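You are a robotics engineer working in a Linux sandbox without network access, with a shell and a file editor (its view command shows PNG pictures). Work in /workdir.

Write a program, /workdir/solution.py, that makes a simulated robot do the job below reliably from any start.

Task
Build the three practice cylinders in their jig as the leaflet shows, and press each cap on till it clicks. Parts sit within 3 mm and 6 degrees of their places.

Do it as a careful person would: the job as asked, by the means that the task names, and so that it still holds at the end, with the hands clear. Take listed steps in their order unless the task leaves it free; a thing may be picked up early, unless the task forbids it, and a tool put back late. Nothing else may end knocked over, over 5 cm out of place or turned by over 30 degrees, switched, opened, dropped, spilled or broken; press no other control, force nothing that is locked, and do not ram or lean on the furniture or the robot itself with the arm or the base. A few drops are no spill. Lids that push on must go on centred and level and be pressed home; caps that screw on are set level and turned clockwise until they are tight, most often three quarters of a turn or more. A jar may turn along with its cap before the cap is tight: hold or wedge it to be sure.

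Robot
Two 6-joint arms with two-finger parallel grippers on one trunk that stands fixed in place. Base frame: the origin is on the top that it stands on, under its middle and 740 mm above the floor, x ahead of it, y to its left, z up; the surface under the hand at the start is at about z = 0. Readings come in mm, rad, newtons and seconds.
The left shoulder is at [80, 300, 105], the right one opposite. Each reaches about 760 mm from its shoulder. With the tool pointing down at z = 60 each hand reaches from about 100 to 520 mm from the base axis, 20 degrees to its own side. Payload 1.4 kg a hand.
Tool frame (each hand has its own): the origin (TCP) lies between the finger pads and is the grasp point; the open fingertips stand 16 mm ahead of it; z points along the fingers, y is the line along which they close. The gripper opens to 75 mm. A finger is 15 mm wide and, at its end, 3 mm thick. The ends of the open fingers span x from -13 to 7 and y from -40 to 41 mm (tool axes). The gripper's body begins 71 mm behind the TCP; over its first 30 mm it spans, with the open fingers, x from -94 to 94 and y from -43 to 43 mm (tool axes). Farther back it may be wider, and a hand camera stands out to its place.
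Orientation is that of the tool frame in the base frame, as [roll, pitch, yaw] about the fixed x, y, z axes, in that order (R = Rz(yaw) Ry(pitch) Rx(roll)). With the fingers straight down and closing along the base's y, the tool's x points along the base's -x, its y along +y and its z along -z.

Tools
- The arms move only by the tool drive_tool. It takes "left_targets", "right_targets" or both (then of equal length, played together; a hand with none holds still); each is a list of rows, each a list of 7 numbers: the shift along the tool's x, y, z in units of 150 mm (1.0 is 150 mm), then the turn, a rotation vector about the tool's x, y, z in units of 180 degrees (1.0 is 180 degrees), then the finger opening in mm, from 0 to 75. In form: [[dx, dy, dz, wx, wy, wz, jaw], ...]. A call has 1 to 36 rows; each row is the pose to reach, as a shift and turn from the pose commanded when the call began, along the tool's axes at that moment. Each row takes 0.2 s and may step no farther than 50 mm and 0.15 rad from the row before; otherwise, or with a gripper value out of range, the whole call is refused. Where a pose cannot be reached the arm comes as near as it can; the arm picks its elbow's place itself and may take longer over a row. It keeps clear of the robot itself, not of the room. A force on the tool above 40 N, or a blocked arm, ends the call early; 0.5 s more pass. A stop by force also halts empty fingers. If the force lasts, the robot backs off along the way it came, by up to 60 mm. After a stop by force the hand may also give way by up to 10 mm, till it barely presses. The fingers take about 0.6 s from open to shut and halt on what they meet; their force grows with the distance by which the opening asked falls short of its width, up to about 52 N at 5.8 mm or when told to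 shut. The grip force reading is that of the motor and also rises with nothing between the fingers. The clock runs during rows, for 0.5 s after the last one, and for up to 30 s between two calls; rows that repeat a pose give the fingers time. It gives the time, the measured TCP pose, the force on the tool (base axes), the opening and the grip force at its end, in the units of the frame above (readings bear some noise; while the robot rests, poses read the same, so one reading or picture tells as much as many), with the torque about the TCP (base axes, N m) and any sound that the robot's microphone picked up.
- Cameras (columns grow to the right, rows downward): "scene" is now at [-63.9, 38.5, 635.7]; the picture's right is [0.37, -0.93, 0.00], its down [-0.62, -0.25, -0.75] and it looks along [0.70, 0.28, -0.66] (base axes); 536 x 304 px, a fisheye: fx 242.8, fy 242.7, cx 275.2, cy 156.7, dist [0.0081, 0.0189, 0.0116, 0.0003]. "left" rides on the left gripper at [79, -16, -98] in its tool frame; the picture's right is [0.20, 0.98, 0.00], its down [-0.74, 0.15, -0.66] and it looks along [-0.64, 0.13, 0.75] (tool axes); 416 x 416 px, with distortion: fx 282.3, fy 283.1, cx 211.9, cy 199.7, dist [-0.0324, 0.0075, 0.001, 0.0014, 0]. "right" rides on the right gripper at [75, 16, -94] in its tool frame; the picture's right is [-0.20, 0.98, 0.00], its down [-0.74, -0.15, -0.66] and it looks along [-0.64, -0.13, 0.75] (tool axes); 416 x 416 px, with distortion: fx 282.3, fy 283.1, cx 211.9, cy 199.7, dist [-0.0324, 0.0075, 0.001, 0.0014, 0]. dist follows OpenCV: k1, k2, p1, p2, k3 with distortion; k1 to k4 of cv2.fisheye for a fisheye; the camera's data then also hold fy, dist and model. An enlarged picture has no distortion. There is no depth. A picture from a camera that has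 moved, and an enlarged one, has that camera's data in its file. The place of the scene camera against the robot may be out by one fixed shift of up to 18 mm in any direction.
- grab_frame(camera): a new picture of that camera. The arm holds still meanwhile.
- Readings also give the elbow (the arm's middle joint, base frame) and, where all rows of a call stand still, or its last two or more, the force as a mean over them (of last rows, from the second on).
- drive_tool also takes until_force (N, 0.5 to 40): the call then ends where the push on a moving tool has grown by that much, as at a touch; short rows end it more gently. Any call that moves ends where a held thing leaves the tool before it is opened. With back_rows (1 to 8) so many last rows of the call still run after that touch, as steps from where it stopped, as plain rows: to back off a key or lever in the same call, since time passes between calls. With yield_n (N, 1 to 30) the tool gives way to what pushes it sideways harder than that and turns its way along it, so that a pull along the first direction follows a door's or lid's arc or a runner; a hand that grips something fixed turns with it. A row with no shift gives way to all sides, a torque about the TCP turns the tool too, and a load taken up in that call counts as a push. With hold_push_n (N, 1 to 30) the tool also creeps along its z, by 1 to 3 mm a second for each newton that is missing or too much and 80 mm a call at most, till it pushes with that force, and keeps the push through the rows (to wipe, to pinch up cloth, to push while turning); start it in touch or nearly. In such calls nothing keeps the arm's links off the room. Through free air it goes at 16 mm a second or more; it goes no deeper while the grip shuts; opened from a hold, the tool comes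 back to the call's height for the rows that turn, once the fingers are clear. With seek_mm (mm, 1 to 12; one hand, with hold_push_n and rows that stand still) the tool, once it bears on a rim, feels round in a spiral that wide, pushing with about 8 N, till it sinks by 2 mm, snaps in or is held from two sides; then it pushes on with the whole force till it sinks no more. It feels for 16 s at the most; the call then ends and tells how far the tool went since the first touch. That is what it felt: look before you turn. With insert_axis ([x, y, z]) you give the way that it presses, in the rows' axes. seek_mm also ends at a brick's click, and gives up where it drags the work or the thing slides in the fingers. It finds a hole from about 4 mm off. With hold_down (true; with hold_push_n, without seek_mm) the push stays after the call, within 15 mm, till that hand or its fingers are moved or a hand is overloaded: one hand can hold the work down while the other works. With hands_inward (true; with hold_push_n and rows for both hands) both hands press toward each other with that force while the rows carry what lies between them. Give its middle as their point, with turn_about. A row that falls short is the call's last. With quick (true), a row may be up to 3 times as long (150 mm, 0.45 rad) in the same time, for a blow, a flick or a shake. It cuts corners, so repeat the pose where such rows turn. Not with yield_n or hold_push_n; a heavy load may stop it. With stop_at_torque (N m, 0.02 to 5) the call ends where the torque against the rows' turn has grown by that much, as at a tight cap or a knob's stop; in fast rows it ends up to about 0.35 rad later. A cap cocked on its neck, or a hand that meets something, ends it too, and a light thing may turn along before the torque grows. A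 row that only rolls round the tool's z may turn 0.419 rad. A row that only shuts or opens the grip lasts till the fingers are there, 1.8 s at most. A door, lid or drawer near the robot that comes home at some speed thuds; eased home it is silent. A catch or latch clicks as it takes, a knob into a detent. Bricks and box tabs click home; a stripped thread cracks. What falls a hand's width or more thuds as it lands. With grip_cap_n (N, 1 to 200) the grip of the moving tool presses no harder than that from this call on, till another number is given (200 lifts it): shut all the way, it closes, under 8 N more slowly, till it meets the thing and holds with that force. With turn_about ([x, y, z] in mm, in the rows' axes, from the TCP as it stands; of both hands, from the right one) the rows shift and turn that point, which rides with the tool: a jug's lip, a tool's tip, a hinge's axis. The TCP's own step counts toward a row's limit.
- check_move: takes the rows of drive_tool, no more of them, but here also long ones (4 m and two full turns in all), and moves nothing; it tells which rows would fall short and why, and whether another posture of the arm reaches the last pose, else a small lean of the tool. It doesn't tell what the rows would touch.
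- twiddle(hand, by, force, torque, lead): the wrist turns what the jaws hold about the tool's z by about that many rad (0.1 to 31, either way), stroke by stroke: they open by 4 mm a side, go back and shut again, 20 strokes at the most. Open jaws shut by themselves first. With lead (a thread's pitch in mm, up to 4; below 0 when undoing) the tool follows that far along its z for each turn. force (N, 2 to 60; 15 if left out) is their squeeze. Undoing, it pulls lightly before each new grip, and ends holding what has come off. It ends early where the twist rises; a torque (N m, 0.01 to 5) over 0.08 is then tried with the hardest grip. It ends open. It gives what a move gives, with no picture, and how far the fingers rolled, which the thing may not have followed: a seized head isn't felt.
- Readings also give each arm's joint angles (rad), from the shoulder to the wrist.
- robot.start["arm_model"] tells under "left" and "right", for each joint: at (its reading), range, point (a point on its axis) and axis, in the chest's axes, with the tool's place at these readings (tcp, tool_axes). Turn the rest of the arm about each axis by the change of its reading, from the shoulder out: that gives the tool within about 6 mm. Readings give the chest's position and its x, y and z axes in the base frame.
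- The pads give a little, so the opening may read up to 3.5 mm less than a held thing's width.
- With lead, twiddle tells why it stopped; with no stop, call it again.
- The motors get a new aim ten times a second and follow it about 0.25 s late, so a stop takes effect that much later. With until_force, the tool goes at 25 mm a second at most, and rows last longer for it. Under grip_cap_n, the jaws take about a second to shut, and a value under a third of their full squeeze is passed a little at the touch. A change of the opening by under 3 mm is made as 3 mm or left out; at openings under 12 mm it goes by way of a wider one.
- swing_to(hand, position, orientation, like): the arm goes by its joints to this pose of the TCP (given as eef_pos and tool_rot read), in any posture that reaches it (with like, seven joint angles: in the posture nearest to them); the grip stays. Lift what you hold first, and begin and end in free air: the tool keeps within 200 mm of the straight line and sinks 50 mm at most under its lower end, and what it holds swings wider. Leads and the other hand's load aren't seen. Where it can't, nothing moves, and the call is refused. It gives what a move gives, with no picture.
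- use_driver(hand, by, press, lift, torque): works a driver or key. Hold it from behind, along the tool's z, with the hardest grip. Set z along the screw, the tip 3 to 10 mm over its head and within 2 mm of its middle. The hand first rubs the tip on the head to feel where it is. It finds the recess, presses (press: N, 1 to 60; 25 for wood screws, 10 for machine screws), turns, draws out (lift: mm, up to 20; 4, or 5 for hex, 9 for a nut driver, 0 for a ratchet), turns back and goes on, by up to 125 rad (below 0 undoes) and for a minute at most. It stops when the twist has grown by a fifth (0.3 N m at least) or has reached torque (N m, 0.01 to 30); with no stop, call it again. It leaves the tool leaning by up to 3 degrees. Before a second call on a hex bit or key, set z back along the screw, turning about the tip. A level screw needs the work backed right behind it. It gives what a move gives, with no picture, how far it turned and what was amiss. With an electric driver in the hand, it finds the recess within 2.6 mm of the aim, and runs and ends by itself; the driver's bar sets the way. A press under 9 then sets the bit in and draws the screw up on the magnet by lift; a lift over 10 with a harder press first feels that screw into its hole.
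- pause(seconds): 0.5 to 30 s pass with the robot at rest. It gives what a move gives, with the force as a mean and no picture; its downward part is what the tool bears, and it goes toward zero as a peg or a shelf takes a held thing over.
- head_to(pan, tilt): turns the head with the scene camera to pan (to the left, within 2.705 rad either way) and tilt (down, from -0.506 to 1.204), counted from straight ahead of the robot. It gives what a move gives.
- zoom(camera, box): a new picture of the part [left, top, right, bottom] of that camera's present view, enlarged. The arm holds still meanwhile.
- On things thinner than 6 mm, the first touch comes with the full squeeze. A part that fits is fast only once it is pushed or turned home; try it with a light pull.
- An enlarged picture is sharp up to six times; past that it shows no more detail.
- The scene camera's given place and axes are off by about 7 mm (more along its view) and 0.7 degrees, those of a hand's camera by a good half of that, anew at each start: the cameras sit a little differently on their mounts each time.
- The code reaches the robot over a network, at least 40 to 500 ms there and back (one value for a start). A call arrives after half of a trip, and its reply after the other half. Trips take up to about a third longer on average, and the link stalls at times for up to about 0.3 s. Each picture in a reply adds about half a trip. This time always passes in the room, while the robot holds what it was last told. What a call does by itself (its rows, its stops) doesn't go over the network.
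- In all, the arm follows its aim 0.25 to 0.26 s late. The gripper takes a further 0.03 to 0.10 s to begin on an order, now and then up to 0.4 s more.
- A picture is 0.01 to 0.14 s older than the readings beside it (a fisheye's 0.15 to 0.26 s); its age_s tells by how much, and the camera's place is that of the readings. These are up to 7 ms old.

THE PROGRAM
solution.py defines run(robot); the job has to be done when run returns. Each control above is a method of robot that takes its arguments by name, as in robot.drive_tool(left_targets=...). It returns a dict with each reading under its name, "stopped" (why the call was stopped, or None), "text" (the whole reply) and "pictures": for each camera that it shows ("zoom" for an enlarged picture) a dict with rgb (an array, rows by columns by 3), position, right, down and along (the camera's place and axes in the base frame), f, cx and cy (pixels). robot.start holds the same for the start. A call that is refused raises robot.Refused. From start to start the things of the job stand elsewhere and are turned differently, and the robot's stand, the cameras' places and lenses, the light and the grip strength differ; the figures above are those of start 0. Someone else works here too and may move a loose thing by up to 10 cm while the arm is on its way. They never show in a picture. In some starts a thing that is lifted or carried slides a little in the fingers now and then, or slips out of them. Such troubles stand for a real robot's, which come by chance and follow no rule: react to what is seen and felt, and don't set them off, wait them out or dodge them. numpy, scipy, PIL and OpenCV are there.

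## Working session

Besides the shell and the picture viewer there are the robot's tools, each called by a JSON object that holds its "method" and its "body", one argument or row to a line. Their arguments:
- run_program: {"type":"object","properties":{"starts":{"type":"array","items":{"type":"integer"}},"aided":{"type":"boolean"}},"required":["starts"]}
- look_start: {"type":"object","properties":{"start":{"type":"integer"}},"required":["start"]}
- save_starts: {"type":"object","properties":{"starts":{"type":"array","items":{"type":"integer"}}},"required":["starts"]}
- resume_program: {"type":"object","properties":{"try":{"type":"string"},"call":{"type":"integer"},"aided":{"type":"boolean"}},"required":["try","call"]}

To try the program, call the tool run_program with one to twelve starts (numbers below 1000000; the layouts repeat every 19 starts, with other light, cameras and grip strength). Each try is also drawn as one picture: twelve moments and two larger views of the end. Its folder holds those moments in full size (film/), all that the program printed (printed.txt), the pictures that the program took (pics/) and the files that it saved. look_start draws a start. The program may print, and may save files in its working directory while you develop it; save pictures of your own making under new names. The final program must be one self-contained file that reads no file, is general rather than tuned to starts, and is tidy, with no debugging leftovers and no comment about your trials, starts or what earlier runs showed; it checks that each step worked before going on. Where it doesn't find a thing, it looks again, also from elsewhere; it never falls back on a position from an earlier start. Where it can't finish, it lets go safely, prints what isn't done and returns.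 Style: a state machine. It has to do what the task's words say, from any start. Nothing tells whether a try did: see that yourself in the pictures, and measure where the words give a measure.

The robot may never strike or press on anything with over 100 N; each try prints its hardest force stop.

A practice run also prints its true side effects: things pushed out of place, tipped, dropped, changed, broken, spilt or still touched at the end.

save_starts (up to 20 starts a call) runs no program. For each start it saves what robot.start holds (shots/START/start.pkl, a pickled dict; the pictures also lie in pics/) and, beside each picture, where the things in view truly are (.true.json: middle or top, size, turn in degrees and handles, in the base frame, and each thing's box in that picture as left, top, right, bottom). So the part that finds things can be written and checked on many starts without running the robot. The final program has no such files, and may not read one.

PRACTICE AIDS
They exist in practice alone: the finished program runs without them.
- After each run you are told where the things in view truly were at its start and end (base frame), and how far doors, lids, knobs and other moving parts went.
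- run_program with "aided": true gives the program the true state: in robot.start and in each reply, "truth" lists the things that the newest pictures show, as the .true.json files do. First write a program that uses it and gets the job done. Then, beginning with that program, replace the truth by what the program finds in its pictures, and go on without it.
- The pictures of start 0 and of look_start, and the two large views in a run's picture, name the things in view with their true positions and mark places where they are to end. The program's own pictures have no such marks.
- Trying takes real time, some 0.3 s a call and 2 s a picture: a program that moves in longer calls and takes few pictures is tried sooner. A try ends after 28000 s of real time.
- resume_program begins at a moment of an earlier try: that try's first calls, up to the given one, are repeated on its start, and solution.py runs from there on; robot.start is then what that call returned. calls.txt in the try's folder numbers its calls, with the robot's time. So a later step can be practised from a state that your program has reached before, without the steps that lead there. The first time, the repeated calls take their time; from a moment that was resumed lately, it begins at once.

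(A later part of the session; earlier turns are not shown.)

```bash
cd /workdir; cat build.sh; wc -l src/* exp.py dev/*; cat src/00_head.py src/10_shapes.py
```

```text
#!/bin/bash
# ./build.sh [extra files]: concatenate sources (+ experiments) into solution.py
cd /workdir; cat src/[0-8]*.py "$@" > solution.py; python3 -m py_compile solution.py && wc -l solution.py
      89 src/00_head.py
     134 src/10_shapes.py
     203 src/20_vision.py
     176 src/30_arm.py
      94 src/40_plan.py
      84 exp.py
      56 dev/fitfing.py
      56 dev/fitjig.py
      61 dev/fitparts.py
    6218 dev/jigfit.pkl
      14 dev/lib.py
      35 dev/meas.py
      16 dev/show.py
      14 dev/t_fing.py
       5 dev/t_ik.py
    7255 total
"""Builds the three practice cylinders in their jig.

The leaflet's order is kept: housings, pistons, springs, caps. The scene camera finds the jig and
the parts roughly. Every grasp and every insertion is then guided by the hand's own camera, which
fits the known outlines of the parts and of the jig to the edges in its pictures.
Lengths are in mm, angles in rad, poses are 4 x 4 matrices.
"""
from dataclasses import dataclass, field

import cv2
import numpy as np
from scipy.spatial.transform import Rotation

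UP = np.array([0.0, 0.0, 1.0])
DEG = np.pi / 180
inv = np.linalg.inv
norm = np.linalg.norm


# ---------------------------------------------------------------- geometry

def pose(rotation=np.eye(3), position=(0, 0, 0)):
    T = np.eye(4)
    T[:3, :3], T[:3, 3] = rotation, position
    return T


def shift(x=0.0, y=0.0, z=0.0):
    return pose(position=(x, y, z))


def turn(vector):
    return Rotation.from_rotvec(vector).as_matrix()


def turn_of(rotation):
    return Rotation.from_matrix(rotation).as_rotvec()


def turn_onto(a, b):
    """The least rotation that takes the unit vector a to b."""
    axis = np.cross(a, b)
    return turn(axis / max(norm(axis), 1e-12) * np.arctan2(norm(axis), a @ b))


def carry(T, points):
    return np.asarray(points, float) @ T[:3, :3].T + T[:3, 3]


def wrap(angle):
    return (angle + np.pi) % (2 * np.pi) - np.pi


def tilt_of(T):
    return np.arccos(np.clip(T[2, 2], -1, 1))


def tool_rotation(yaw, lean):
    """Fingers down, heading along yaw, and their tips swung ahead by lean."""
    return turn(yaw * UP) @ turn([0, -lean, 0]) @ np.diag([-1.0, 1.0, -1.0])


def heading(T):
    return np.arctan2(-T[0, 1], T[1, 1])


def line(a, b, spacing):
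    """Points along a straight edge, each with the edge's direction."""
    a, b = np.array(a, float), np.array(b, float)
    count = max(1, round(norm(b - a) / spacing))
    along = (np.arange(count)[:, None] + 0.5) / count
    return np.hstack([a + along * (b - a), np.tile((b - a) / norm(b - a), (count, 1))])


def ring(radius, z, spacing, y=0.0):
    """Points along a level circle, each with the circle's direction."""
    angle = np.linspace(0, 2 * np.pi, round(2 * np.pi * radius / spacing), endpoint=False)
    c, s, zero = np.cos(angle), np.sin(angle), 0 * angle
    return np.column_stack([radius * c, y + radius * s, z + zero, -s, c, zero])


def path(corners, spacing):
    return np.vstack([line(a, b, spacing) for a, b in zip(corners, corners[1:])])


def rectangle(x0, x1, y0, y1, z, spacing):
    return path([(x0, y0, z), (x1, y0, z), (x1, y1, z), (x0, y1, z), (x0, y0, z)], spacing)


# ---------------------------------------------------------------- what the things look like

@dataclass(frozen=True)
class Round:
    """A turned part. Its frame sits in the middle of its foot, with z up its axis."""
    name: str
    colour: str
    radius: float
    height: float
    rings: tuple        # plain edges: (radius, z)
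    fine_rings: tuple   # edges that only show from close by
    walls: tuple        # outer walls: (radius, z0, z1)
    solids: tuple       # tubes that fill it: (inner radius, outer radius, z0, z1)
    grip_width: float
    grip_z: float       # the fingertips' height over its foot in a grasp

    def edges(self, eye, fine=True):
        """The edges that show from the point eye, as rows of point and direction."""
        spacing = 1.2 if fine else 2.0
        rows = [ring(r, z, spacing) for r, z in self.rings + (self.fine_rings if fine else ())]
        for r, z0, z1 in self.walls:
            spread = np.arccos(min(1.0, r / max(norm(eye[:2]), 1e-6)))
            for angle in np.arctan2(eye[1], eye[0]) + np.array([-spread, spread]):
                x, y = r * np.cos(angle), r * np.sin(angle)
                rows.append(line((x, y, z0), (x, y, z1), spacing))
        rows = np.vstack(rows)
        return rows[~self.hides(rows[:, :3], eye, -0.12)]

    def hides(self, points, eye, margin):
        """Which of the points lie behind this part, grown by margin, as seen from eye."""
        ray = eye - points
        rise = np.where(abs(ray[:, 2]) < 1e-6, 1e-6, ray[:, 2])
        a = (ray[:, :2] ** 2).sum(1) + 1e-9
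        b = (ray[:, :2] * points[:, :2]).sum(1)
        c = (points[:, :2] ** 2).sum(1)
        hidden = np.zeros(len(points), bool)
        for inner, outer, z0, z1 in self.solids:
            ends = (np.array([[z0 - margin], [z1 + margin]]) - points[:, 2]) / rise
            t0, t1 = np.sort(np.clip(ends, 0, 1), axis=0)
            t = np.array([t0, t1, np.clip(-b / a, t0, t1)])
            square = a * t * t + 2 * b * t + c
            hidden |= ((t1 > t0) & (square[2] < (outer + margin) ** 2)
                       & (square.max(0) > max(inner - margin, 0) ** 2 * (inner > 0)))
        return hidden


def housing(colour, bore):
    return Round(
        f"{colour} housing", colour, 20, 26,
        rings=((19.95, 25.4), (19.95, 0.8), (17.55, 26), (bore, 20)),
        fine_rings=((19.4, 26), (16.75, 25.2), (16.75, 21), (bore + 1, 21), (bore, 3)),
        walls=((19.95, 0.8, 25.4),),
        solids=((bore, 19.95, 0.8, 20), (bore + 1, 19.95, 0.8, 21), (16.75, 19.95, 21, 25.2),
                (17.55, 19.4, 21, 26), (0, 19.2, 0, 3)),
        grip_width=40, grip_z=10)


def piston(size, colour, radius):
    return Round(
        f"{size} piston", colour, radius, 38,
        rings=((radius, 5.5), (radius, 0.8), (4.95, 36.8)),
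        fine_rings=((radius - 0.5, 6), (radius, 2), (radius, 3.8), (4.95, 6), (3.75, 38)),
        walls=((4.95, 6, 36.8),),
        solids=((0, radius, 0.8, 5.5), (0, radius - 0.5, 0, 6), (0, 4.95, 6, 36.8),
                (0, 3.75, 6, 38)),
        grip_width=10, grip_z=23)


BLACK_HOUSING, RED_HOUSING = housing("black", 10.45), housing("red", 12.95)
SILVER_HOUSING = housing("silver", 12.95)
SMALL_PISTON, LARGE_PISTON = piston("small", "silver", 9.95), piston("large", "black", 12.45)
SPRING = Round(
    "spring", "brass", 8, 12,
    rings=((8, 11.4), (8, 0.6), (6.7, 11.4)), fine_rings=(), walls=((8, 0.6, 11.4),),
    solids=((6.7, 8, 0.6, 11.4),), grip_width=16, grip_z=2.5)
CAP = Round(
    "cap", "blue", 20.2, 13.5,
    rings=((20.15, 12.5), (20.15, 4.95), (5.55, 13.5)),
    fine_rings=((19.0, 13.5), (5.55, 1.1), (16.5, 1.0)), walls=((20.15, 4.95, 12.5),),
    solids=((5.55, 20.15, 4.95, 12.5), (5.55, 19.0, 4.95, 13.5), (5.55, 16.5, 1.0, 4.95)),
    grip_width=40, grip_z=6)


class Jig:
    """The plate with its three pockets. Its frame sits on the table under the middle pocket,
    with x from the labels to the pockets."""
    name = "jig"
    TOP, FLOOR = 12.0, 7.0
    NEAR, FAR, END = -47.0, 33.0, 105.0
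    POCKETS = (70.0, 0.0, -70.0)
    LABEL_X = -35.1

    def edges(self, eye, fine=True):
        spacing = 2.5 if fine else 4.0
        near, far, end, top, x = self.NEAR, self.FAR, self.END, self.TOP, self.LABEL_X
        rows = [rectangle(near, far, -end, end, top, spacing)]
        if eye[0] < near - 10:
            rows.append(line((near, -end, 0), (near, end, 0), spacing))
        for y in self.POCKETS:
            rows.append(ring(20.75, top, spacing, y))
            rows.append(rectangle(x - 7, x + 7, y - 16, y + 16, top + 0.2, spacing * 0.6))
            if fine and y >= 0:
                rows.append(rectangle(x - 5.5, x + 5.5, y - 14.5, y + 14.5, top + 0.2, spacing))
        return np.vstack(rows)


class Fingers:
    """The two fingers, in the tool's frame. Corners are given for the finger on the side of +y,
    counted from its pad."""
    TIP = ((6, 0, 16), (6, 2.7, 16), (-5.2, 0, 16), (-5.2, 2.7, 16))
    KNEE = ((7.6, 0, -13.5), (7.6, 6.9, -13.5), (-30.5, 0, -13.5), (-30.5, 6.9, -13.5))
    ROOT = ((14, 2, -71), (14, 27, -71), (-80, 2, -71), (-80, 27, -71))
    OUTLINE = ((-30.5, 0, -13.5), (-5.2, 0, 16), (6, 0, 16), (6, 2.7, 16), (7.6, 6.9, -13.5),
               (10.5, 13, -33.5))

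    def __init__(self, opening):
        self.opening = opening

    def both(self, corners):
        return [(np.array(corners, float) + (0, self.opening / 2, 0)) * (1, side, 1)
                for side in (1, -1)]

    def edges(self, eye, fine=True):
        return np.vstack([path(corners, 1.0) for corners in self.both(self.OUTLINE)])

    def hulls(self):
        """Convex pieces that cover the fingers and the gripper's body."""
        body = [(x, y, z) for x in (16, -94) for y in (-90, 90) for z in (-66, -85)]
        return self.both(self.TIP + self.KNEE) + self.both(self.KNEE + self.ROOT) + [np.array(body)]


JIG = Jig()
```

```bash
cd /workdir; cat src/20_vision.py src/30_arm.py
```

```text
# ---------------------------------------------------------------- fitting outlines to pictures

def camera_pose(picture):
    axes = np.column_stack([picture["right"], picture["down"], picture["along"]])
    return pose(Rotation.from_matrix(axes).as_matrix(), picture["position"])


class View:
    """An undistorted picture with its camera's pose; covered marks where the robot is in it."""
    BINS = 12

    def __init__(self, picture, camera):
        self.rgb = np.asarray(picture["rgb"])[..., :3].astype(np.float32)
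        self.f, self.centre = picture["f"], np.array([picture["cx"], picture["cy"]])
        self.camera = camera
        self.size = np.array(self.rgb.shape[1::-1])
        self.covered = np.zeros(self.rgb.shape[:2], np.uint8)
        self.blurs, self.responses = {}, {}

    def cover(self, hulls, margin):
        for corners in hulls:
            corners = corners[self.depth(corners) > 5]
            if len(corners) > 2:
                hull = cv2.convexHull(np.clip(self.project(corners), -2e4, 2e4).astype(np.int32))
                cv2.fillConvexPoly(self.covered, hull, 1)
                cv2.polylines(self.covered, [hull], True, 1, 2 * margin + 1)

    def depth(self, points):
        return (points - self.camera[:3, 3]) @ self.camera[:3, 2]

    def project(self, points):
        local = (points - self.camera[:3, 3]) @ self.camera[:3, :3]
        return local[..., :2] / np.maximum(local[..., 2:], 1e-3) * self.f + self.centre

    def on_plane(self, pixels, z):
        """Where the rays through these pixels meet the level z."""
        flat = (np.asarray(pixels, float) - self.centre) / self.f
        rays = np.concatenate([flat, np.ones_like(flat[..., :1])], -1) @ self.camera[:3, :3].T
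        eye = self.camera[:3, 3]
        return eye + rays * (z - eye[2]) / np.minimum(rays[..., 2:], -1e-3)

    def pixel_size(self, point):
        return max(self.depth(point), 1.0) / self.f

    def cells(self, pixels):
        """Row and column of each pixel, and whether it is in the picture and not covered."""
        whole = np.rint(np.clip(pixels, 0, self.size - 1)).astype(int)
        at = whole[..., 1], whole[..., 0]
        inside = ((pixels > 2) & (pixels < self.size - 3)).all(-1)
        return at, inside & (self.covered[at] == 0)

    def blurred(self, sigma):
        sigma = round(sigma * 2.5) / 2.5
        if sigma not in self.blurs:
            self.blurs[sigma] = cv2.GaussianBlur(self.rgb, (0, 0), sigma)
        return self.blurs[sigma]

    def slopes(self, sigma):
        """The colours' slopes along the columns and rows, and their size in plain areas."""
        image = self.blurred(sigma)
        dx, dy = (cv2.Sobel(image, -1, *order) / 8 for order in ((1, 0), (0, 1)))
        return dx, dy, max(float(np.median(np.sqrt((dx * dx + dy * dy).sum(2)))), 0.25)

    def grain(self):
        if "grain" not in self.responses:
            self.responses["grain"] = self.slopes(0.8)[2]
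        return self.responses["grain"]

    def response(self, slack):
        """For each direction of an edge's normal: how plainly such an edge lies within slack
        pixels, from 0 to 1."""
        if slack not in self.responses:
            dx, dy, plain = self.slopes(1.0 + 0.2 * slack)
            angles = np.arange(self.BINS) * np.pi / self.BINS
            across = [norm(dx * np.float32(np.cos(a)) + dy * np.float32(np.sin(a)), axis=2)
                      for a in angles]
            disc = cv2.getStructuringElement(cv2.MORPH_ELLIPSE, (2 * slack + 1,) * 2)
            maps = []
            for k in range(self.BINS):
                clear = np.maximum(across[k] - 1.5 * across[k - self.BINS // 2] - 0.5 * plain, 0)
                spread = cv2.dilate(clear / (clear + 3 * plain), disc)
                maps.append(cv2.GaussianBlur(spread, (0, 0), 0.3 + 0.5 * slack))
            self.responses[slack] = np.array(maps)
        return self.responses[slack]

    def outline(self, shape, T, fine, others=()):
        """The points of the shape's edges that show here, and their normals in the picture."""
        eye = self.camera[:3, 3]
        rows = shape.edges(carry(inv(T), eye), fine)
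        points, directions = carry(T, rows[:, :3]), rows[:, 3:] @ T[:3, :3].T
        keep = np.ones(len(points), bool)
        for other, place in others:
            back = inv(place)
            keep &= ~other.hides(carry(back, points), carry(back, eye), 0.6)
        points, directions = points[keep], directions[keep]
        along = self.project(points + 0.1 * directions) - self.project(points)
        along /= np.maximum(norm(along, axis=1, keepdims=True), 1e-9)
        return points, np.column_stack([-along[:, 1], along[:, 0]])

    def nearest_edges(self, pixels, normals, reach):
        """How far along each normal the likeliest edge lies, and its weight (0 for none)."""
        image = self.blurred(max(0.8, reach / 6))
        steps = np.arange(-np.ceil(reach) - 1, np.ceil(reach) + 1.1, 0.5)
        across = pixels[:, None] + steps[:, None] * normals[:, None]
        sideways = (normals[:, ::-1] * (1.5, -1.5))[:, None]
        profile = sum(cv2.remap(image, (across + k * sideways).astype(np.float32), None,
                                cv2.INTER_CUBIC, borderMode=cv2.BORDER_REPLICATE)
                      for k in (-1, 0, 1)) / 3
        slope = norm(profile[:, 2:] - profile[:, :-2], axis=2)
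        before, here, after, steps = slope[:, :-2], slope[:, 1:-1], slope[:, 2:], steps[2:-2]
        floor = 1.6 * self.grain()
        peaks = (here >= after) & (here > before) & (here > floor)
        merit = peaks * np.sqrt(here) * np.exp(-1.4 * (steps / reach) ** 2)
        best = np.arange(len(pixels)), merit.argmax(1)
        a, b, c = before[best], here[best], after[best]
        offset = steps[best[1]] + 0.25 * (a - c) / np.minimum(a - 2 * b + c, -1e-6)
        return offset, peaks[best] * b / (b + 2 * floor)


@dataclass
class Fit:
    """A pose from pictures. support: the share of the plain edges in view that are there;
    seen: how many points of them were in view; spread: how loosely its place is fixed."""
    T: np.ndarray
    support: float = 0.0
    seen: int = 0
    spread: float = np.inf


def match_score(view, shape, T, offsets, slack, others=()):
    """How well the shape's outline lies on edges when it is moved by each of the offsets."""
    points, normals = view.outline(shape, T, False, others)
    bins = np.rint(np.arctan2(normals[:, 1], normals[:, 0]) * view.BINS / np.pi).astype(int)
    at, shown = view.cells(view.project(points + offsets[:, None]))
    total = (view.response(slack)[(bins % view.BINS, *at)] * shown).sum(1)
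    count = shown.sum(1)
    return total / (0.8 * count + 0.2 * len(points) + 1)


def search(view, shape, T, radius, heights=(0.0,), yaws=(0.0,), others=(), step=1.5, count=1):
    """The poses near T at which the outline matches best, each with its score."""
    grid = np.mgrid[-radius:radius + 1e-6:step, -radius:radius + 1e-6:step].reshape(2, -1).T
    grid = np.column_stack([grid, np.zeros(len(grid))])[norm(grid, axis=1) <= radius + step]
    sight = T[:3, 3] - view.camera[:3, 3]
    offsets = np.vstack([grid + sight * z / min(sight[2], -1.0) for z in heights])
    slack = int(np.clip(round(0.6 * step / view.pixel_size(T[:3, 3])), 1, 6))
    turned = [T @ pose(turn(yaw * UP)) for yaw in yaws]
    scores = np.array([match_score(view, shape, S, offsets, slack, others) for S in turned])
    found = []
    for _ in range(count):
        i, k = np.unravel_index(scores.argmax(), scores.shape)
        found.append((scores[i, k], shift(*offsets[k]) @ turned[i]))
        scores[:, np.tile(norm(grid - grid[k % len(grid)], axis=1) < 3 * step, len(heights))] = 0
    return found


def fit(views, shape, T, reaches, slide, swing, others=()):
    """Pulls the outline onto the edges, looking each of the reaches far for them in turn.
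    slide and swing tell how far the pose may plausibly be from T, per axis."""
    start, firmness = T, np.diag(1 / np.r_[np.ones(3) * slide, np.ones(3) * swing] ** 2)
    for reach in reaches:
        rows, misses, weights, scales = [], [], [], []
        for view in views:
            points, normals = view.outline(shape, T, reach < 1.1, others)
            shown = view.cells(view.project(points))[1]
            if shown.sum() < 5:
                continue
            points, normals = points[shown], normals[shown]
            pixels, size = view.project(points), view.pixel_size(points.mean(0))
            offset, weight = view.nearest_edges(pixels, normals, max(reach / size, 1.8))
            radial = ((pixels - view.centre) * normals).sum(1) / view.f
            push = np.column_stack([normals, -radial]) @ view.camera[:3, :3].T
            push *= (view.f / view.depth(points))[:, None]
            rows.append(np.hstack([push, np.cross(points - T[:3, 3], push)]))
            misses.append(offset)
            weights.append(weight)
            scales.append(np.full(len(offset), max(0.35 * reach / size, 0.5)))
        if not rows:
            return Fit(T)
        J, miss, weight, scale = map(np.concatenate, (rows, misses, weights, scales))
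        drift = np.r_[T[:3, 3] - start[:3, 3], turn_of(T[:3, :3] @ start[:3, :3].T)]
        step = np.zeros(6)
        for _ in range(4):
            w = weight / (1 + ((miss - J @ step) / scale) ** 2) / (3 * scale) ** 2
            normal = J.T @ (J * w[:, None]) + firmness
            step = np.linalg.solve(normal, J.T @ (w * miss) - firmness @ drift)
        T = pose(turn(step[3:]) @ T[:3, :3], T[:3, 3] + step[:3])
    found = np.concatenate([edges_found(view, shape, T, others) for view in views])
    spread = np.sqrt(np.linalg.eigvalsh(inv(normal)[:3, :3])[-1])
    return Fit(T, found.sum() / max(len(found), 1), len(found), spread)


def edges_found(view, shape, T, others):
    """For each point of the plain outline in view: whether an edge lies on it."""
    points, normals = view.outline(shape, T, False, others)
    shown = view.cells(view.project(points))[1]
    if not shown.any():
        return np.zeros(0, bool)
    near = max(0.35 / view.pixel_size(points[shown].mean(0)), 0.9)
    offset, weight = view.nearest_edges(view.project(points[shown]), normals[shown], 2.5 * near)
    return (weight > 0.4) & (abs(offset) < near)


# ---------------------------------------------------------------- the arms

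class Trouble(Exception):
    """A step did not work out."""


class Linkage:
    """An arm's geometry, for telling where it can reach and where its links then are."""

    def __init__(self, model, chest):
        at, limits = np.array(model["at"]), np.array(model["range"])
        base, shoulder, _, elbow, wrist, side_joint, roll_joint = np.array(model["point"]) + chest
        roll_axis = np.array(model["axis"][6])
        knuckle = roll_joint + roll_axis * ((side_joint - roll_joint) @ roll_axis)
        self.axis = base * (1, 1, 0)
        self.shoulder = np.array([norm((shoulder - base)[:2]), shoulder[2]])
        self.upper, self.fore = norm(elbow - shoulder), norm(wrist - elbow)
        self.link = norm(knuckle - wrist)
        self.knuckle = np.array(model["tool_axes"]) @ (knuckle - model["tcp"] - chest)
        slopes = [np.arctan2(norm(v[:2]), v[2]) for v in (elbow - shoulder, wrist - elbow)]
        self.zero = np.array([slopes[0] - at[1], slopes[1] - slopes[0] - at[3],
                              at[1] + at[3] - slopes[1], -limits[5].mean(), 0.0])
        self.limits = limits[[1, 3, 4, 5, 6]]

    def bearing(self, point):
        return np.arctan2(*(point - self.axis)[1::-1])

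    def posture(self, T):
        """The least angle left to a joint's end (below 0 out of reach), and the places of
        shoulder, elbow, wrist and knuckle."""
        knuckle = carry(T, self.knuckle)
        plane = turn(self.bearing(knuckle) * UP)
        R = plane.T @ T[:3, :3]
        pitch = np.arctan2(R[0, 2], R[2, 2]) % (2 * np.pi)
        swing, roll = np.arcsin(np.clip(R[1, 2], -1, 1)), np.arctan2(R[1, 0], R[1, 1])
        end = np.array([norm((knuckle - self.axis)[:2]), knuckle[2]])
        wrist = end - self.link * np.array([np.sin(pitch), np.cos(pitch)])
        span = wrist - self.shoulder
        cosine = (span @ span - self.upper ** 2 - self.fore ** 2) / (2 * self.upper * self.fore)
        bend = np.arccos(np.clip(cosine, -1, 1))
        slope = np.arctan2(*span) - np.arctan2(self.fore * np.sin(bend),
                                               self.upper + self.fore * np.cos(bend))
        joints = np.array([slope, bend, pitch - slope - bend, swing, roll]) - self.zero
        room = min((joints - self.limits[:, 0]).min(), (self.limits[:, 1] - joints).min(),
                   0.92 - cosine)
        elbow = self.shoulder + self.upper * np.array([np.sin(slope), np.cos(slope)])
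        flat = np.array([self.shoulder, elbow, wrist, end])
        return room, self.axis + np.insert(flat, 1, 0, axis=1) @ plane.T


class Arm:
    """One arm with its camera. T is the best guess of the tool's true pose: the readings, put
    right by the tilt and height that the camera last measured against the table."""

    def __init__(self, robot, side):
        self.robot, self.side = robot, side
        start = robot.start
        self.linkage = Linkage(start["arm_model"][side], np.array(start["chest position"]))
        self.lens = start["pictures"][side]
        self.jaw = 75.0
        self.tilt, self.sag = np.eye(3), 0.0
        self.take(start)
        self.mount = inv(self.reading) @ camera_pose(self.lens)

    def take(self, reply):
        rotation = Rotation.from_euler("xyz", reply[f"{self.side}_tool_rot"]).as_matrix()
        self.reading = pose(rotation, reply[f"{self.side}_eef_pos"])
        self.force = np.array(reply[f"{self.side}_wrist_force"])
        self.width = reply[f"{self.side}_grip_width"]
        self.reply = reply

    def plane(self, T):
        return turn(self.linkage.bearing(carry(T, self.linkage.knuckle)) * UP)

    @property
    def T(self):
        plane = self.plane(self.reading)
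        return pose(plane @ self.tilt @ plane.T @ self.reading[:3, :3],
                    self.reading[:3, 3] - self.sag * UP)

    def as_read(self, T):
        """What the readings will be with the tool truly at T."""
        plane = self.plane(T)
        return pose(plane @ self.tilt.T @ plane.T @ T[:3, :3], T[:3, 3] + self.sag * UP)

    def level_by(self, seen, z=0.0, trust=1.0):
        """Learns from a thing that stands upright at height z; returns its corrected pose."""
        relative, plane = inv(self.T) @ seen, self.plane(self.reading)
        correction = turn(trust * turn_of(turn_onto(seen[:3, 2], UP)))
        self.tilt = plane.T @ correction @ plane @ self.tilt
        self.sag += (self.T @ relative)[2, 3] - z
        return self.T @ relative

    def drive(self, poses, jaw=None, **guards):
        """Moves through the poses, one row each."""
        self.jaw = self.jaw if jaw is None else float(np.clip(jaw, 0, 75))
        back = inv(self.reading)
        steps = [back @ self.as_read(T) for T in poses]
        rows = [[*map(float, S[:3, 3] / 150), *map(float, turn_of(S[:3, :3]) / np.pi), self.jaw]
                for S in steps]
        self.take(self.robot.drive_tool(**{f"{self.side}_targets": rows}, **guards))
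        return self.reply

    def route(self, start, goal, stride):
        """Poses from start to goal, on an arc round the arm's base, eased at both ends."""
        def polar(T):
            bearing = self.linkage.bearing(T[:3, 3])
            rest = turn(-heading(T) * UP) @ T[:3, :3]
            radius = norm((T[:3, 3] - self.linkage.axis)[:2])
            return np.array([radius, bearing, T[2, 3], wrap(heading(T) - bearing)]), rest

        (a, rest), (b, goal_rest) = polar(start), polar(goal)
        d, swing = b - a, turn_of(goal_rest @ rest.T)
        length = norm([d[0], d[1] * max(a[0], b[0]), d[2]])
        angle = abs(d[1] + d[3]) + norm(swing)
        count = int(np.ceil(max(length / stride, angle / 0.11, 1e-3)))
        shares = np.arange(1, count + 1) / count
        poses = []
        for share in 0.5 * shares + 0.25 * (1 - np.cos(np.pi * shares)):
            radius, bearing, z, yaw = a + share * d
            poses.append(pose(turn((bearing + yaw) * UP) @ turn(share * swing) @ rest,
                              self.linkage.axis + (radius * np.cos(bearing),
                                                   radius * np.sin(bearing), z)))
        return poses

    def move(self, *goals, jaw=None, stride=35.0, **guards):
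        """Moves to each of the goals in turn."""
        poses = [self.T]
        for goal in goals:
            poses += self.route(poses[-1], goal, stride)
        poses = poses[1:]
        for first in range(0, len(poses), 36):
            if first:
                poses[first:first] = self.route(self.T, poses[first], stride)[:-1]
            self.drive(poses[first:first + 36], jaw, **guards)
            if self.reply["stopped"]:
                break
        return self.reply

    def grip(self, opening, **guards):
        return self.drive([self.T], opening, **guards)

    def look(self, points=None):
        """A picture from the hand's camera: enlarged to hold these points, or the whole view."""
        height, width = self.lens["rgb"].shape[:2]
        box = [0, 0, width, height]
        if points is not None:
            local = carry(inv(self.T @ self.mount), points)
            pixels = local[:, :2] / np.maximum(local[:, 2:], 20) * self.lens["f"]
            pixels += self.lens["cx"], self.lens["cy"]
            low, high = pixels.min(0), pixels.max(0)
            half = np.clip((high - low).max() / 2, 36, min(height, width) / 2)
            middle = np.clip((low + high) / 2, half, np.array([width, height]) - half)
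            box = np.r_[middle - half, middle + half]
        reply = self.robot.zoom(camera=self.side, box=[int(round(v)) for v in box])
        view = View(reply["pictures"]["zoom"], self.T @ self.mount)
        margin = int(1.2 / view.pixel_size(self.T[:3, 3]) + 2)
        view.cover([carry(self.T, hull) for hull in Fingers(self.width).hulls()], margin)
        return view

    def calibrate(self):
        """Finds where the camera truly sits on the gripper, from the open fingers' outline."""
        fingers, upright = Fingers(self.width), pose(np.diag([1.0, -1.0, -1.0]))
        view = self.look(carry(self.T, [(x, y, z) for y in (-62, 62)
                                        for x, z in ((20, 25), (-15, -30))]))
        view.camera = upright @ self.mount
        view.covered[:] = 0
        _, guess = search(view, fingers, upright, 21, heights=np.arange(-15, 16, 3))[0]
        found = fit([view], fingers, guess, (2, 1.5, 1, 0.7, 0.5, 0.5), 10,
                    np.array([0.4, 0.01, 0.6]) * DEG)
        if found.support < 0.55:
            return False
        self.mount = inv(found.T) @ upright @ self.mount
        return True
```

```bash
cd /workdir; cat src/40_plan.py exp.py dev/lib.py dev/show.py
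```

```text
# ---------------------------------------------------------------- choosing how to hold a part

CLEAR_Z = 62.0      # nothing that belongs to the job stands higher than this
BENCH_DEPTH = 585.0  # the leaflets stand beyond this x
LEANS = np.array([5, 10, 15, 20, 25, 30, 35, 40]) * DEG


def holding(shape, place, yaw, lean):
    """The tool's pose that holds an upright part whose foot is at place."""
    R = tool_rotation(yaw, lean)
    position = place + UP * shape.grip_z
    position = position - R @ (0.5 + 4 * np.sin(lean), 0, 14)
    position[2] = place[2] + shape.grip_z - (R @ Fingers.TIP[0])[2]
    return pose(R, position)


def hand_points(opening):
    """Points over the fingers, the gripper's body and the camera, in the tool's frame."""
    fingers = Fingers(opening)
    tip, knee, root = (np.array(c, float) for c in (fingers.TIP, fingers.KNEE, fingers.ROOT))
    levels = [tip + s * (knee - tip) for s in (0, 0.25, 0.5, 0.75)]
    levels += [knee + s * (root - knee) for s in (0, 0.2, 0.4, 0.6, 0.8, 1)]
    finger = np.vstack([c[:2] + s * (c[2:] - c[:2]) for c in levels for s in np.linspace(0, 1, 5)])
    body = [(x, y, z) for x in (-94, -50, 15) for y in (-43, 0, 43) for z in (-71, -101)]
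    camera = [(x, y, z) for x, z in ((68, -82), (96, -88), (96, -120)) for y in (-36, 0, 36)]
    return np.vstack([*fingers.both(finger), body, camera])


def gap_to(points, shape, T):
    """The least distance from the points to a thing at T."""
    local = carry(inv(T), points)
    if shape is JIG:
        low, high = (JIG.NEAR, -JIG.END - 14, 0), (JIG.FAR, JIG.END + 14, JIG.TOP)
        return norm(local - np.clip(local, low, high), axis=1).min()
    radius, z = norm(local[:, :2], axis=1), local[:, 2]
    return min(np.hypot(np.maximum(radius - outer, 0), z - np.clip(z, z0, z1)).min()
               for _, outer, z0, z1 in shape.solids)


def pose_cost(arm, T, rise, opening, shape, place, things):
    """What speaks against working with the tool at T and up to rise above it; inf if it can't."""
    room, links = arm.linkage.posture(T)
    room = min(room, arm.linkage.posture(shift(z=rise) @ T)[0])
    if room < 0.04:
        return np.inf
    points = carry(T, hand_points(opening))
    upper_arm = links[0] + np.linspace(-0.4, 1, 12)[:, None] * (links[1] - links[0])
    own = norm(points[:, None] - upper_arm, axis=2).min() - 50
    near = [(s, P) for s, P in things if norm(P[:2, 3] - place[:2]) < 260]
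    gap = min([gap_to(points, s, P) for s, P in near] + [points[-9:, 2].min()])
    if own < 0 or gap < 1.0:
        return np.inf
    eye = carry(shift(z=15) @ T, arm.mount[:3, 3])
    marks = place + ring(shape.radius, shape.height / 2, 6)[:, :3]
    hidden = np.any([s.hides(carry(inv(P), marks), carry(inv(P), eye), 1.0)
                     for s, P in near if s is not JIG] + [np.zeros(len(marks), bool)], axis=0)
    return (30 * max(0.16 - room, 0) + 0.15 * max(30 - own, 0) + 0.15 * max(9 - gap, 0) ** 2
            + 0.06 * max(points[:, 0].max() - BENCH_DEPTH, 0) + 8 * hidden.mean())


@dataclass
class Grasp:
    """One way to take a part from its place to another."""
    arm: Arm
    lean: float
    pick_yaw: float
    put_yaw: float
    cost: float


def best_yaw(arm, shape, place, lean, opening, things, facing, weight):
    """The best heading for the tool at a part's place, and its cost."""
    options = []
    for yaw in facing + np.arange(-11, 13) * 15 * DEG:
        T = holding(shape, place, yaw, lean)
        cost = pose_cost(arm, T, CLEAR_Z - place[2], opening, shape, place, things)
        options.append((cost + weight * (yaw - facing) ** 2, yaw))
    return min(options)


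def plan_grasp(arm, shape, source, target, things, facing):
    """The best way for this arm; facing is the heading from which the target is best seen."""
    options = []
    for lean in LEANS:
        put_cost, put_yaw = best_yaw(arm, shape, target, lean, shape.grip_width + 8, things,
                                     facing, 2.0)
        if np.isfinite(put_cost):
            pick_cost, pick_yaw = best_yaw(arm, shape, source, lean, shape.grip_width + 18, things,
                                           arm.linkage.bearing(source), 0.5)
            options.append(Grasp(arm, lean, pick_yaw, put_yaw,
                                 pick_cost + put_cost + 12 * (lean - 8 * DEG) ** 2))
    return min(options, key=lambda g: g.cost, default=Grasp(arm, 0, 0, 0, np.inf))


import pickle
np.set_printoptions(precision=2,suppress=True,linewidth=170)
LOG=[]
def rec(tag,view,items,others=()):
    LOG.append((tag,view.rgb.astype(np.uint8),view.f,view.centre,view.camera,view.covered,[(s.name,T) for s,T in items],[(s.name,T) for s,T in others]))
def around(shape,T,m):
    r=shape.radius+m
    return carry(T,[(x,y,z) for x,y in ((r,0),(-r,0),(0,r),(0,-r)) for z in (0,shape.height)])
def park(a):
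    sg=1 if a.side=='left' else -1
    T=a.T.copy();T[2,3]=max(T[2,3],90);a.move(T,pose(tool_rotation(0,20*DEG),(230,320*sg,220)),jaw=75)
def extra(r): return [l for l in r['text'].split('\n') if not l.startswith(('left_','right_','time_s','chest','head pan','left joints','right joints'))]
def truth(robot,name,xy):
    r=robot.grab_frame(camera='scene')
    print('   truth',[(t['centre'],t['tilt']) for t in r['truth'] if name in t['name'] and np.hypot(t['centre'][0]-xy[0],t['centre'][1]-xy[1])<40])
def run(robot):
    try: run2(robot)
    finally: pickle.dump(LOG,open('log.pkl','wb'))
def run2(robot):
    arms=[Arm(robot,s) for s in ('left','right')]
    for a in arms: print(a.calibrate(),a.mount[:3,3]);park(a)
    robot.head_to(pan=0,tilt=1.0)
    J=shift(331,-35,0)
    loose=[(BLACK_HOUSING,(324,235),0),(RED_HOUSING,(404,159),1),(SMALL_PISTON,(286,181),0),(LARGE_PISTON,(427,96),1),(SPRING,(381,-11),0),(SPRING,(378,-87),1),(CAP,(262,-59),0),(CAP,(265,-201),1)]
    built=[]
    for n,(shape,xy,slot) in enumerate(loose):
        F=JIG.FLOOR
        seat,entry={'housing':(F,12),'piston':(F+3,F+21),'spring':(F+22,F+41),'cap':(F+21.05,F+41)}[shape.name.split()[-1]]
        others=[(s,shift(*p,0)) for s,p,_ in loose[n+1:]]
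        things=others+[(JIG,J)]+[(s,J@T) for s,T,k in built if k!=slot]
        target=carry(J,[0,JIG.POCKETS[slot],seat])
        g=min((plan_grasp(a,shape,np.array([*xy,0.]),target,things,0.0) for a in arms),key=lambda g:g.cost);a=g.arm
        print('=====',shape.name,a.side,np.array([g.lean,g.pick_yaw,g.put_yaw])/DEG,g.cost)
        for b in arms:
            if b is not a and b.T[2,3]<200: park(b)
        P=shift(*xy,0);H=lambda P,up:shift(z=up)@holding(shape,P[:3,3],g.pick_yaw,g.lean)
        T=a.T.copy();T[2,3]=max(T[2,3],85)
        a.move(T,H(P,CLEAR_Z-shape.grip_z),jaw=shape.grip_width+22)
        v=a.look(around(shape,P,28));sc,P=search(v,shape,P,25,heights=(-6,0,6),others=others)[0]
        f=fit([v],shape,P,(2.5,2,1.5,1,.7,.5),6,4*DEG,others);rec('hover',v,[(shape,f.T)],others)
        print('hover',round(sc,2),round(f.support,2),f.T[:3,3],f.T[:2,2]/DEG);P=a.level_by(f.T,trust=.5 if shape is SPRING else 1)
        a.move(H(P,shape.height-shape.grip_z+6))
        v=a.look(around(shape,P,8));sc,P=search(v,shape,shift(*P[:3,3]),6,others=others,step=.75)[0]
        f=fit([v],shape,P,(1.5,1,.7,.5,.4),3,2*DEG,others);rec('close',v,[(shape,f.T)],others)
        print('close',round(sc,2),round(f.support,2),f.T[:3,3],f.T[:2,2]/DEG);P=a.level_by(f.T,trust=.5 if shape is SPRING else 1)
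        a.move(H(P,0),stride=8);print('down',a.T[:3,3]-H(P,0)[:3,3],a.force,extra(a.reply))
        held=inv(a.T)@shift(*P[:3,3]);a.grip(0);print('grip',a.width,a.reply[a.side+'_finger_force'],a.force)
        goal=lambda z:J@shift(0,JIG.POCKETS[slot],z)@pose(turn(g.put_yaw*UP))
        a.move(shift(z=CLEAR_Z)@a.T,stride=20)
        v=a.look(around(shape,a.T@held,8));sc,Q=search(v,shape,a.T@held,5,step=.75)[0]
        f=fit([v],shape,Q,(1.5,1,.7,.5,.4),3,3*DEG);rec('held',v,[(shape,f.T)]);h2=inv(a.T)@f.T
        print('held',round(sc,2),round(f.support,2),'moved',h2[:3,3]-held[:3,3],(h2[:3,2]-held[:3,2])/DEG,a.width);held=h2
        def tool(foot):
            R=tool_rotation(g.put_yaw,g.lean);R=turn_onto(R@held[:3,2],UP)@R
            return pose(R,foot-R@held[:3,3])
        spot=lambda z:carry(J,[0,JIG.POCKETS[slot],z])
        a.move(tool(spot(CLEAR_Z)),stride=25);a.move(tool(spot(entry+14)))
        for it in range(6):
            bl=[(s,J@T) for s,T,k in built]+[(shape,a.T@held)];v=a.look()
            if it==0: sc,J=search(v,JIG,J,22,heights=(-5,0,5),yaws=np.arange(-4,5,2)*DEG,step=3,others=bl)[0]
            bl=[(s,J@T) for s,T,k in built]+[(shape,a.T@held)]
            f=fit([v],JIG,J,(4,3,2,1.5,1,.7),15,6*DEG,bl);rec('jig',v,[(JIG,f.T)],bl);J=a.level_by(f.T)
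            e=carry(inv(J),(a.T@held)[:3,3])-[0,JIG.POCKETS[slot],entry];print('  servo',round(f.support,2),e,(a.T@held)[:2,2]/DEG)
            if it>0 and norm(e[:2])<.6: break
            G=tool(spot(entry+3.5))
            a.drive([shift(*(k*np.array([.7,1,.5])))@G for k in (2,-1.5,1,-.5,0,0)])
        v=a.look(np.vstack([around(shape,a.T@held,3),around(RED_HOUSING,J@shift(0,JIG.POCKETS[slot],F),2)]));rec('before',v,[(shape,a.T@held)]+[(s,J@T) for s,T,k in built if k==slot])
        T0=a.T;depth=(a.T@held)[2,3]-seat
        for z in (3,6,9,depth-3,depth,depth+2)+((depth+5,depth+8,depth+12) if shape is CAP else ()):
            if z>depth+2 and shape is not CAP: continue
            zc=locals().get('zc',0) if z!=3 else 0
            if z<=zc: continue
            a.drive([shift(z=-(z-zc)*k)@a.T for k in (.5,1,1)]);zc=z
            print('  down',round(z,1),'foot',carry(inv(J),(a.T@held)[:3,3])-[0,JIG.POCKETS[slot],seat],a.force,a.width,extra(a.reply))
            if 'click' in a.reply['text']: break
        v=a.look(np.vstack([around(shape,a.T@held,3),around(RED_HOUSING,J@shift(0,JIG.POCKETS[slot],F),2)]));rec('in',v,[(shape,a.T@held)])
        a.grip(shape.grip_width+8);print('open',extra(a.reply),a.force)
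        a.move(shift(z=25)@a.T,stride=10)
        if shape is SPRING: seat=F+9
        built.append((shape,shift(0,JIG.POCKETS[slot],seat),slot))
        v=a.look();f=fit([v],JIG,J,(4,3,2,1.5,1,.7),15,6*DEG,[(s,J@T) for s,T,k in built]);J=a.level_by(f.T)
        bl=[(s,J@T) for s,T,k in built[:-1]];Q=J@built[-1][1]
        v=a.look(around(RED_HOUSING,J@shift(0,JIG.POCKETS[slot],F+6),8));f=fit([v],shape,Q,(2,1.5,1,.7,.5,.4),3,3*DEG,bl);rec('after',v,[(shape,f.T)],bl)
        print('after',round(f.support,2),carry(inv(J),f.T[:3,3]),f.T[:2,2]/DEG);truth(robot,shape.name.split()[-1],target)
import glob,sys,pickle,time
for _f in sorted(glob.glob('/workdir/src/[0-8]*.py')): exec(compile(open(_f).read(),_f,'exec'))
sys.path.append('/workdir');from mont import mont
np.set_printoptions(precision=2,suppress=True,linewidth=170)
def toolT(r,s): return pose(Rotation.from_euler('xyz',r[s+'_tool_rot']).as_matrix(),r[s+'_eef_pos'])
def draw(view,items,others=(),text=None,k=1):
    im=np.clip(view.rgb[...,::-1],0,255).astype(np.uint8).copy()
    im[view.covered>0]=im[view.covered>0]*0.8+np.array([30,0,30])
    im=cv2.resize(im,None,fx=k,fy=k)
    for n,(shape,T) in enumerate(items):
        P,_=view.outline(shape,T,False,[o for o in others if o[1] is not T]);u=view.project(P);u=u[view.cells(u)[1]]
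        for q in u: cv2.circle(im,tuple(np.rint(((q+.5)*k-.5)*8).astype(int)),8,[(0,255,0),(0,255,255),(255,0,255),(255,255,0)][n%4],-1,cv2.LINE_AA,3)
    if text: cv2.putText(im,text,(3,im.shape[0]-8),0,0.45,(0,255,255),1)
    return im
from lib import *
import os
SH={s.name:s for s in (BLACK_HOUSING,RED_HOUSING,SILVER_HOUSING,SMALL_PISTON,LARGE_PISTON,SPRING,CAP,JIG)}
def rundir(n): return sorted(glob.glob('/workdir/runs/*'))[-1] if n=='last' else glob.glob(f'/workdir/runs/{int(n):03d}_*')[0]
def load(e):
    tag,rgb,f,c,cam,cov,items,oth=e
    if isinstance(rgb,bytes): rgb=cv2.imdecode(np.frombuffer(rgb,np.uint8),1)
    if isinstance(cov,bytes): cov=cv2.imdecode(np.frombuffer(cov,np.uint8),0)
    v=View(dict(rgb=rgb,f=f,cx=c[0],cy=c[1]),cam);v.covered=cov
    return tag,v,[(SH[n],T) for n,T in items],[(SH[n],T) for n,T in oth]
if __name__=='__main__':
    log=pickle.load(open(rundir(sys.argv[1])+'/log.pkl','rb'));sel=sys.argv[2].split(',');ims=[]
    for i,e in enumerate(log):
        if e[0] in sel or str(i) in sel or any('-' in s and int(s.split('-')[0])<=i<=int(s.split('-')[1]) for s in sel):
            tag,v,items,oth=load(e);ims.append(draw(v,[] if len(sys.argv)>5 else items,oth,f'{i} {tag}'))
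    mont(ims,'/workdir/pics/m.png',int(sys.argv[3]) if len(sys.argv)>3 else 4,int(sys.argv[4]) if len(sys.argv)>4 else None)
```

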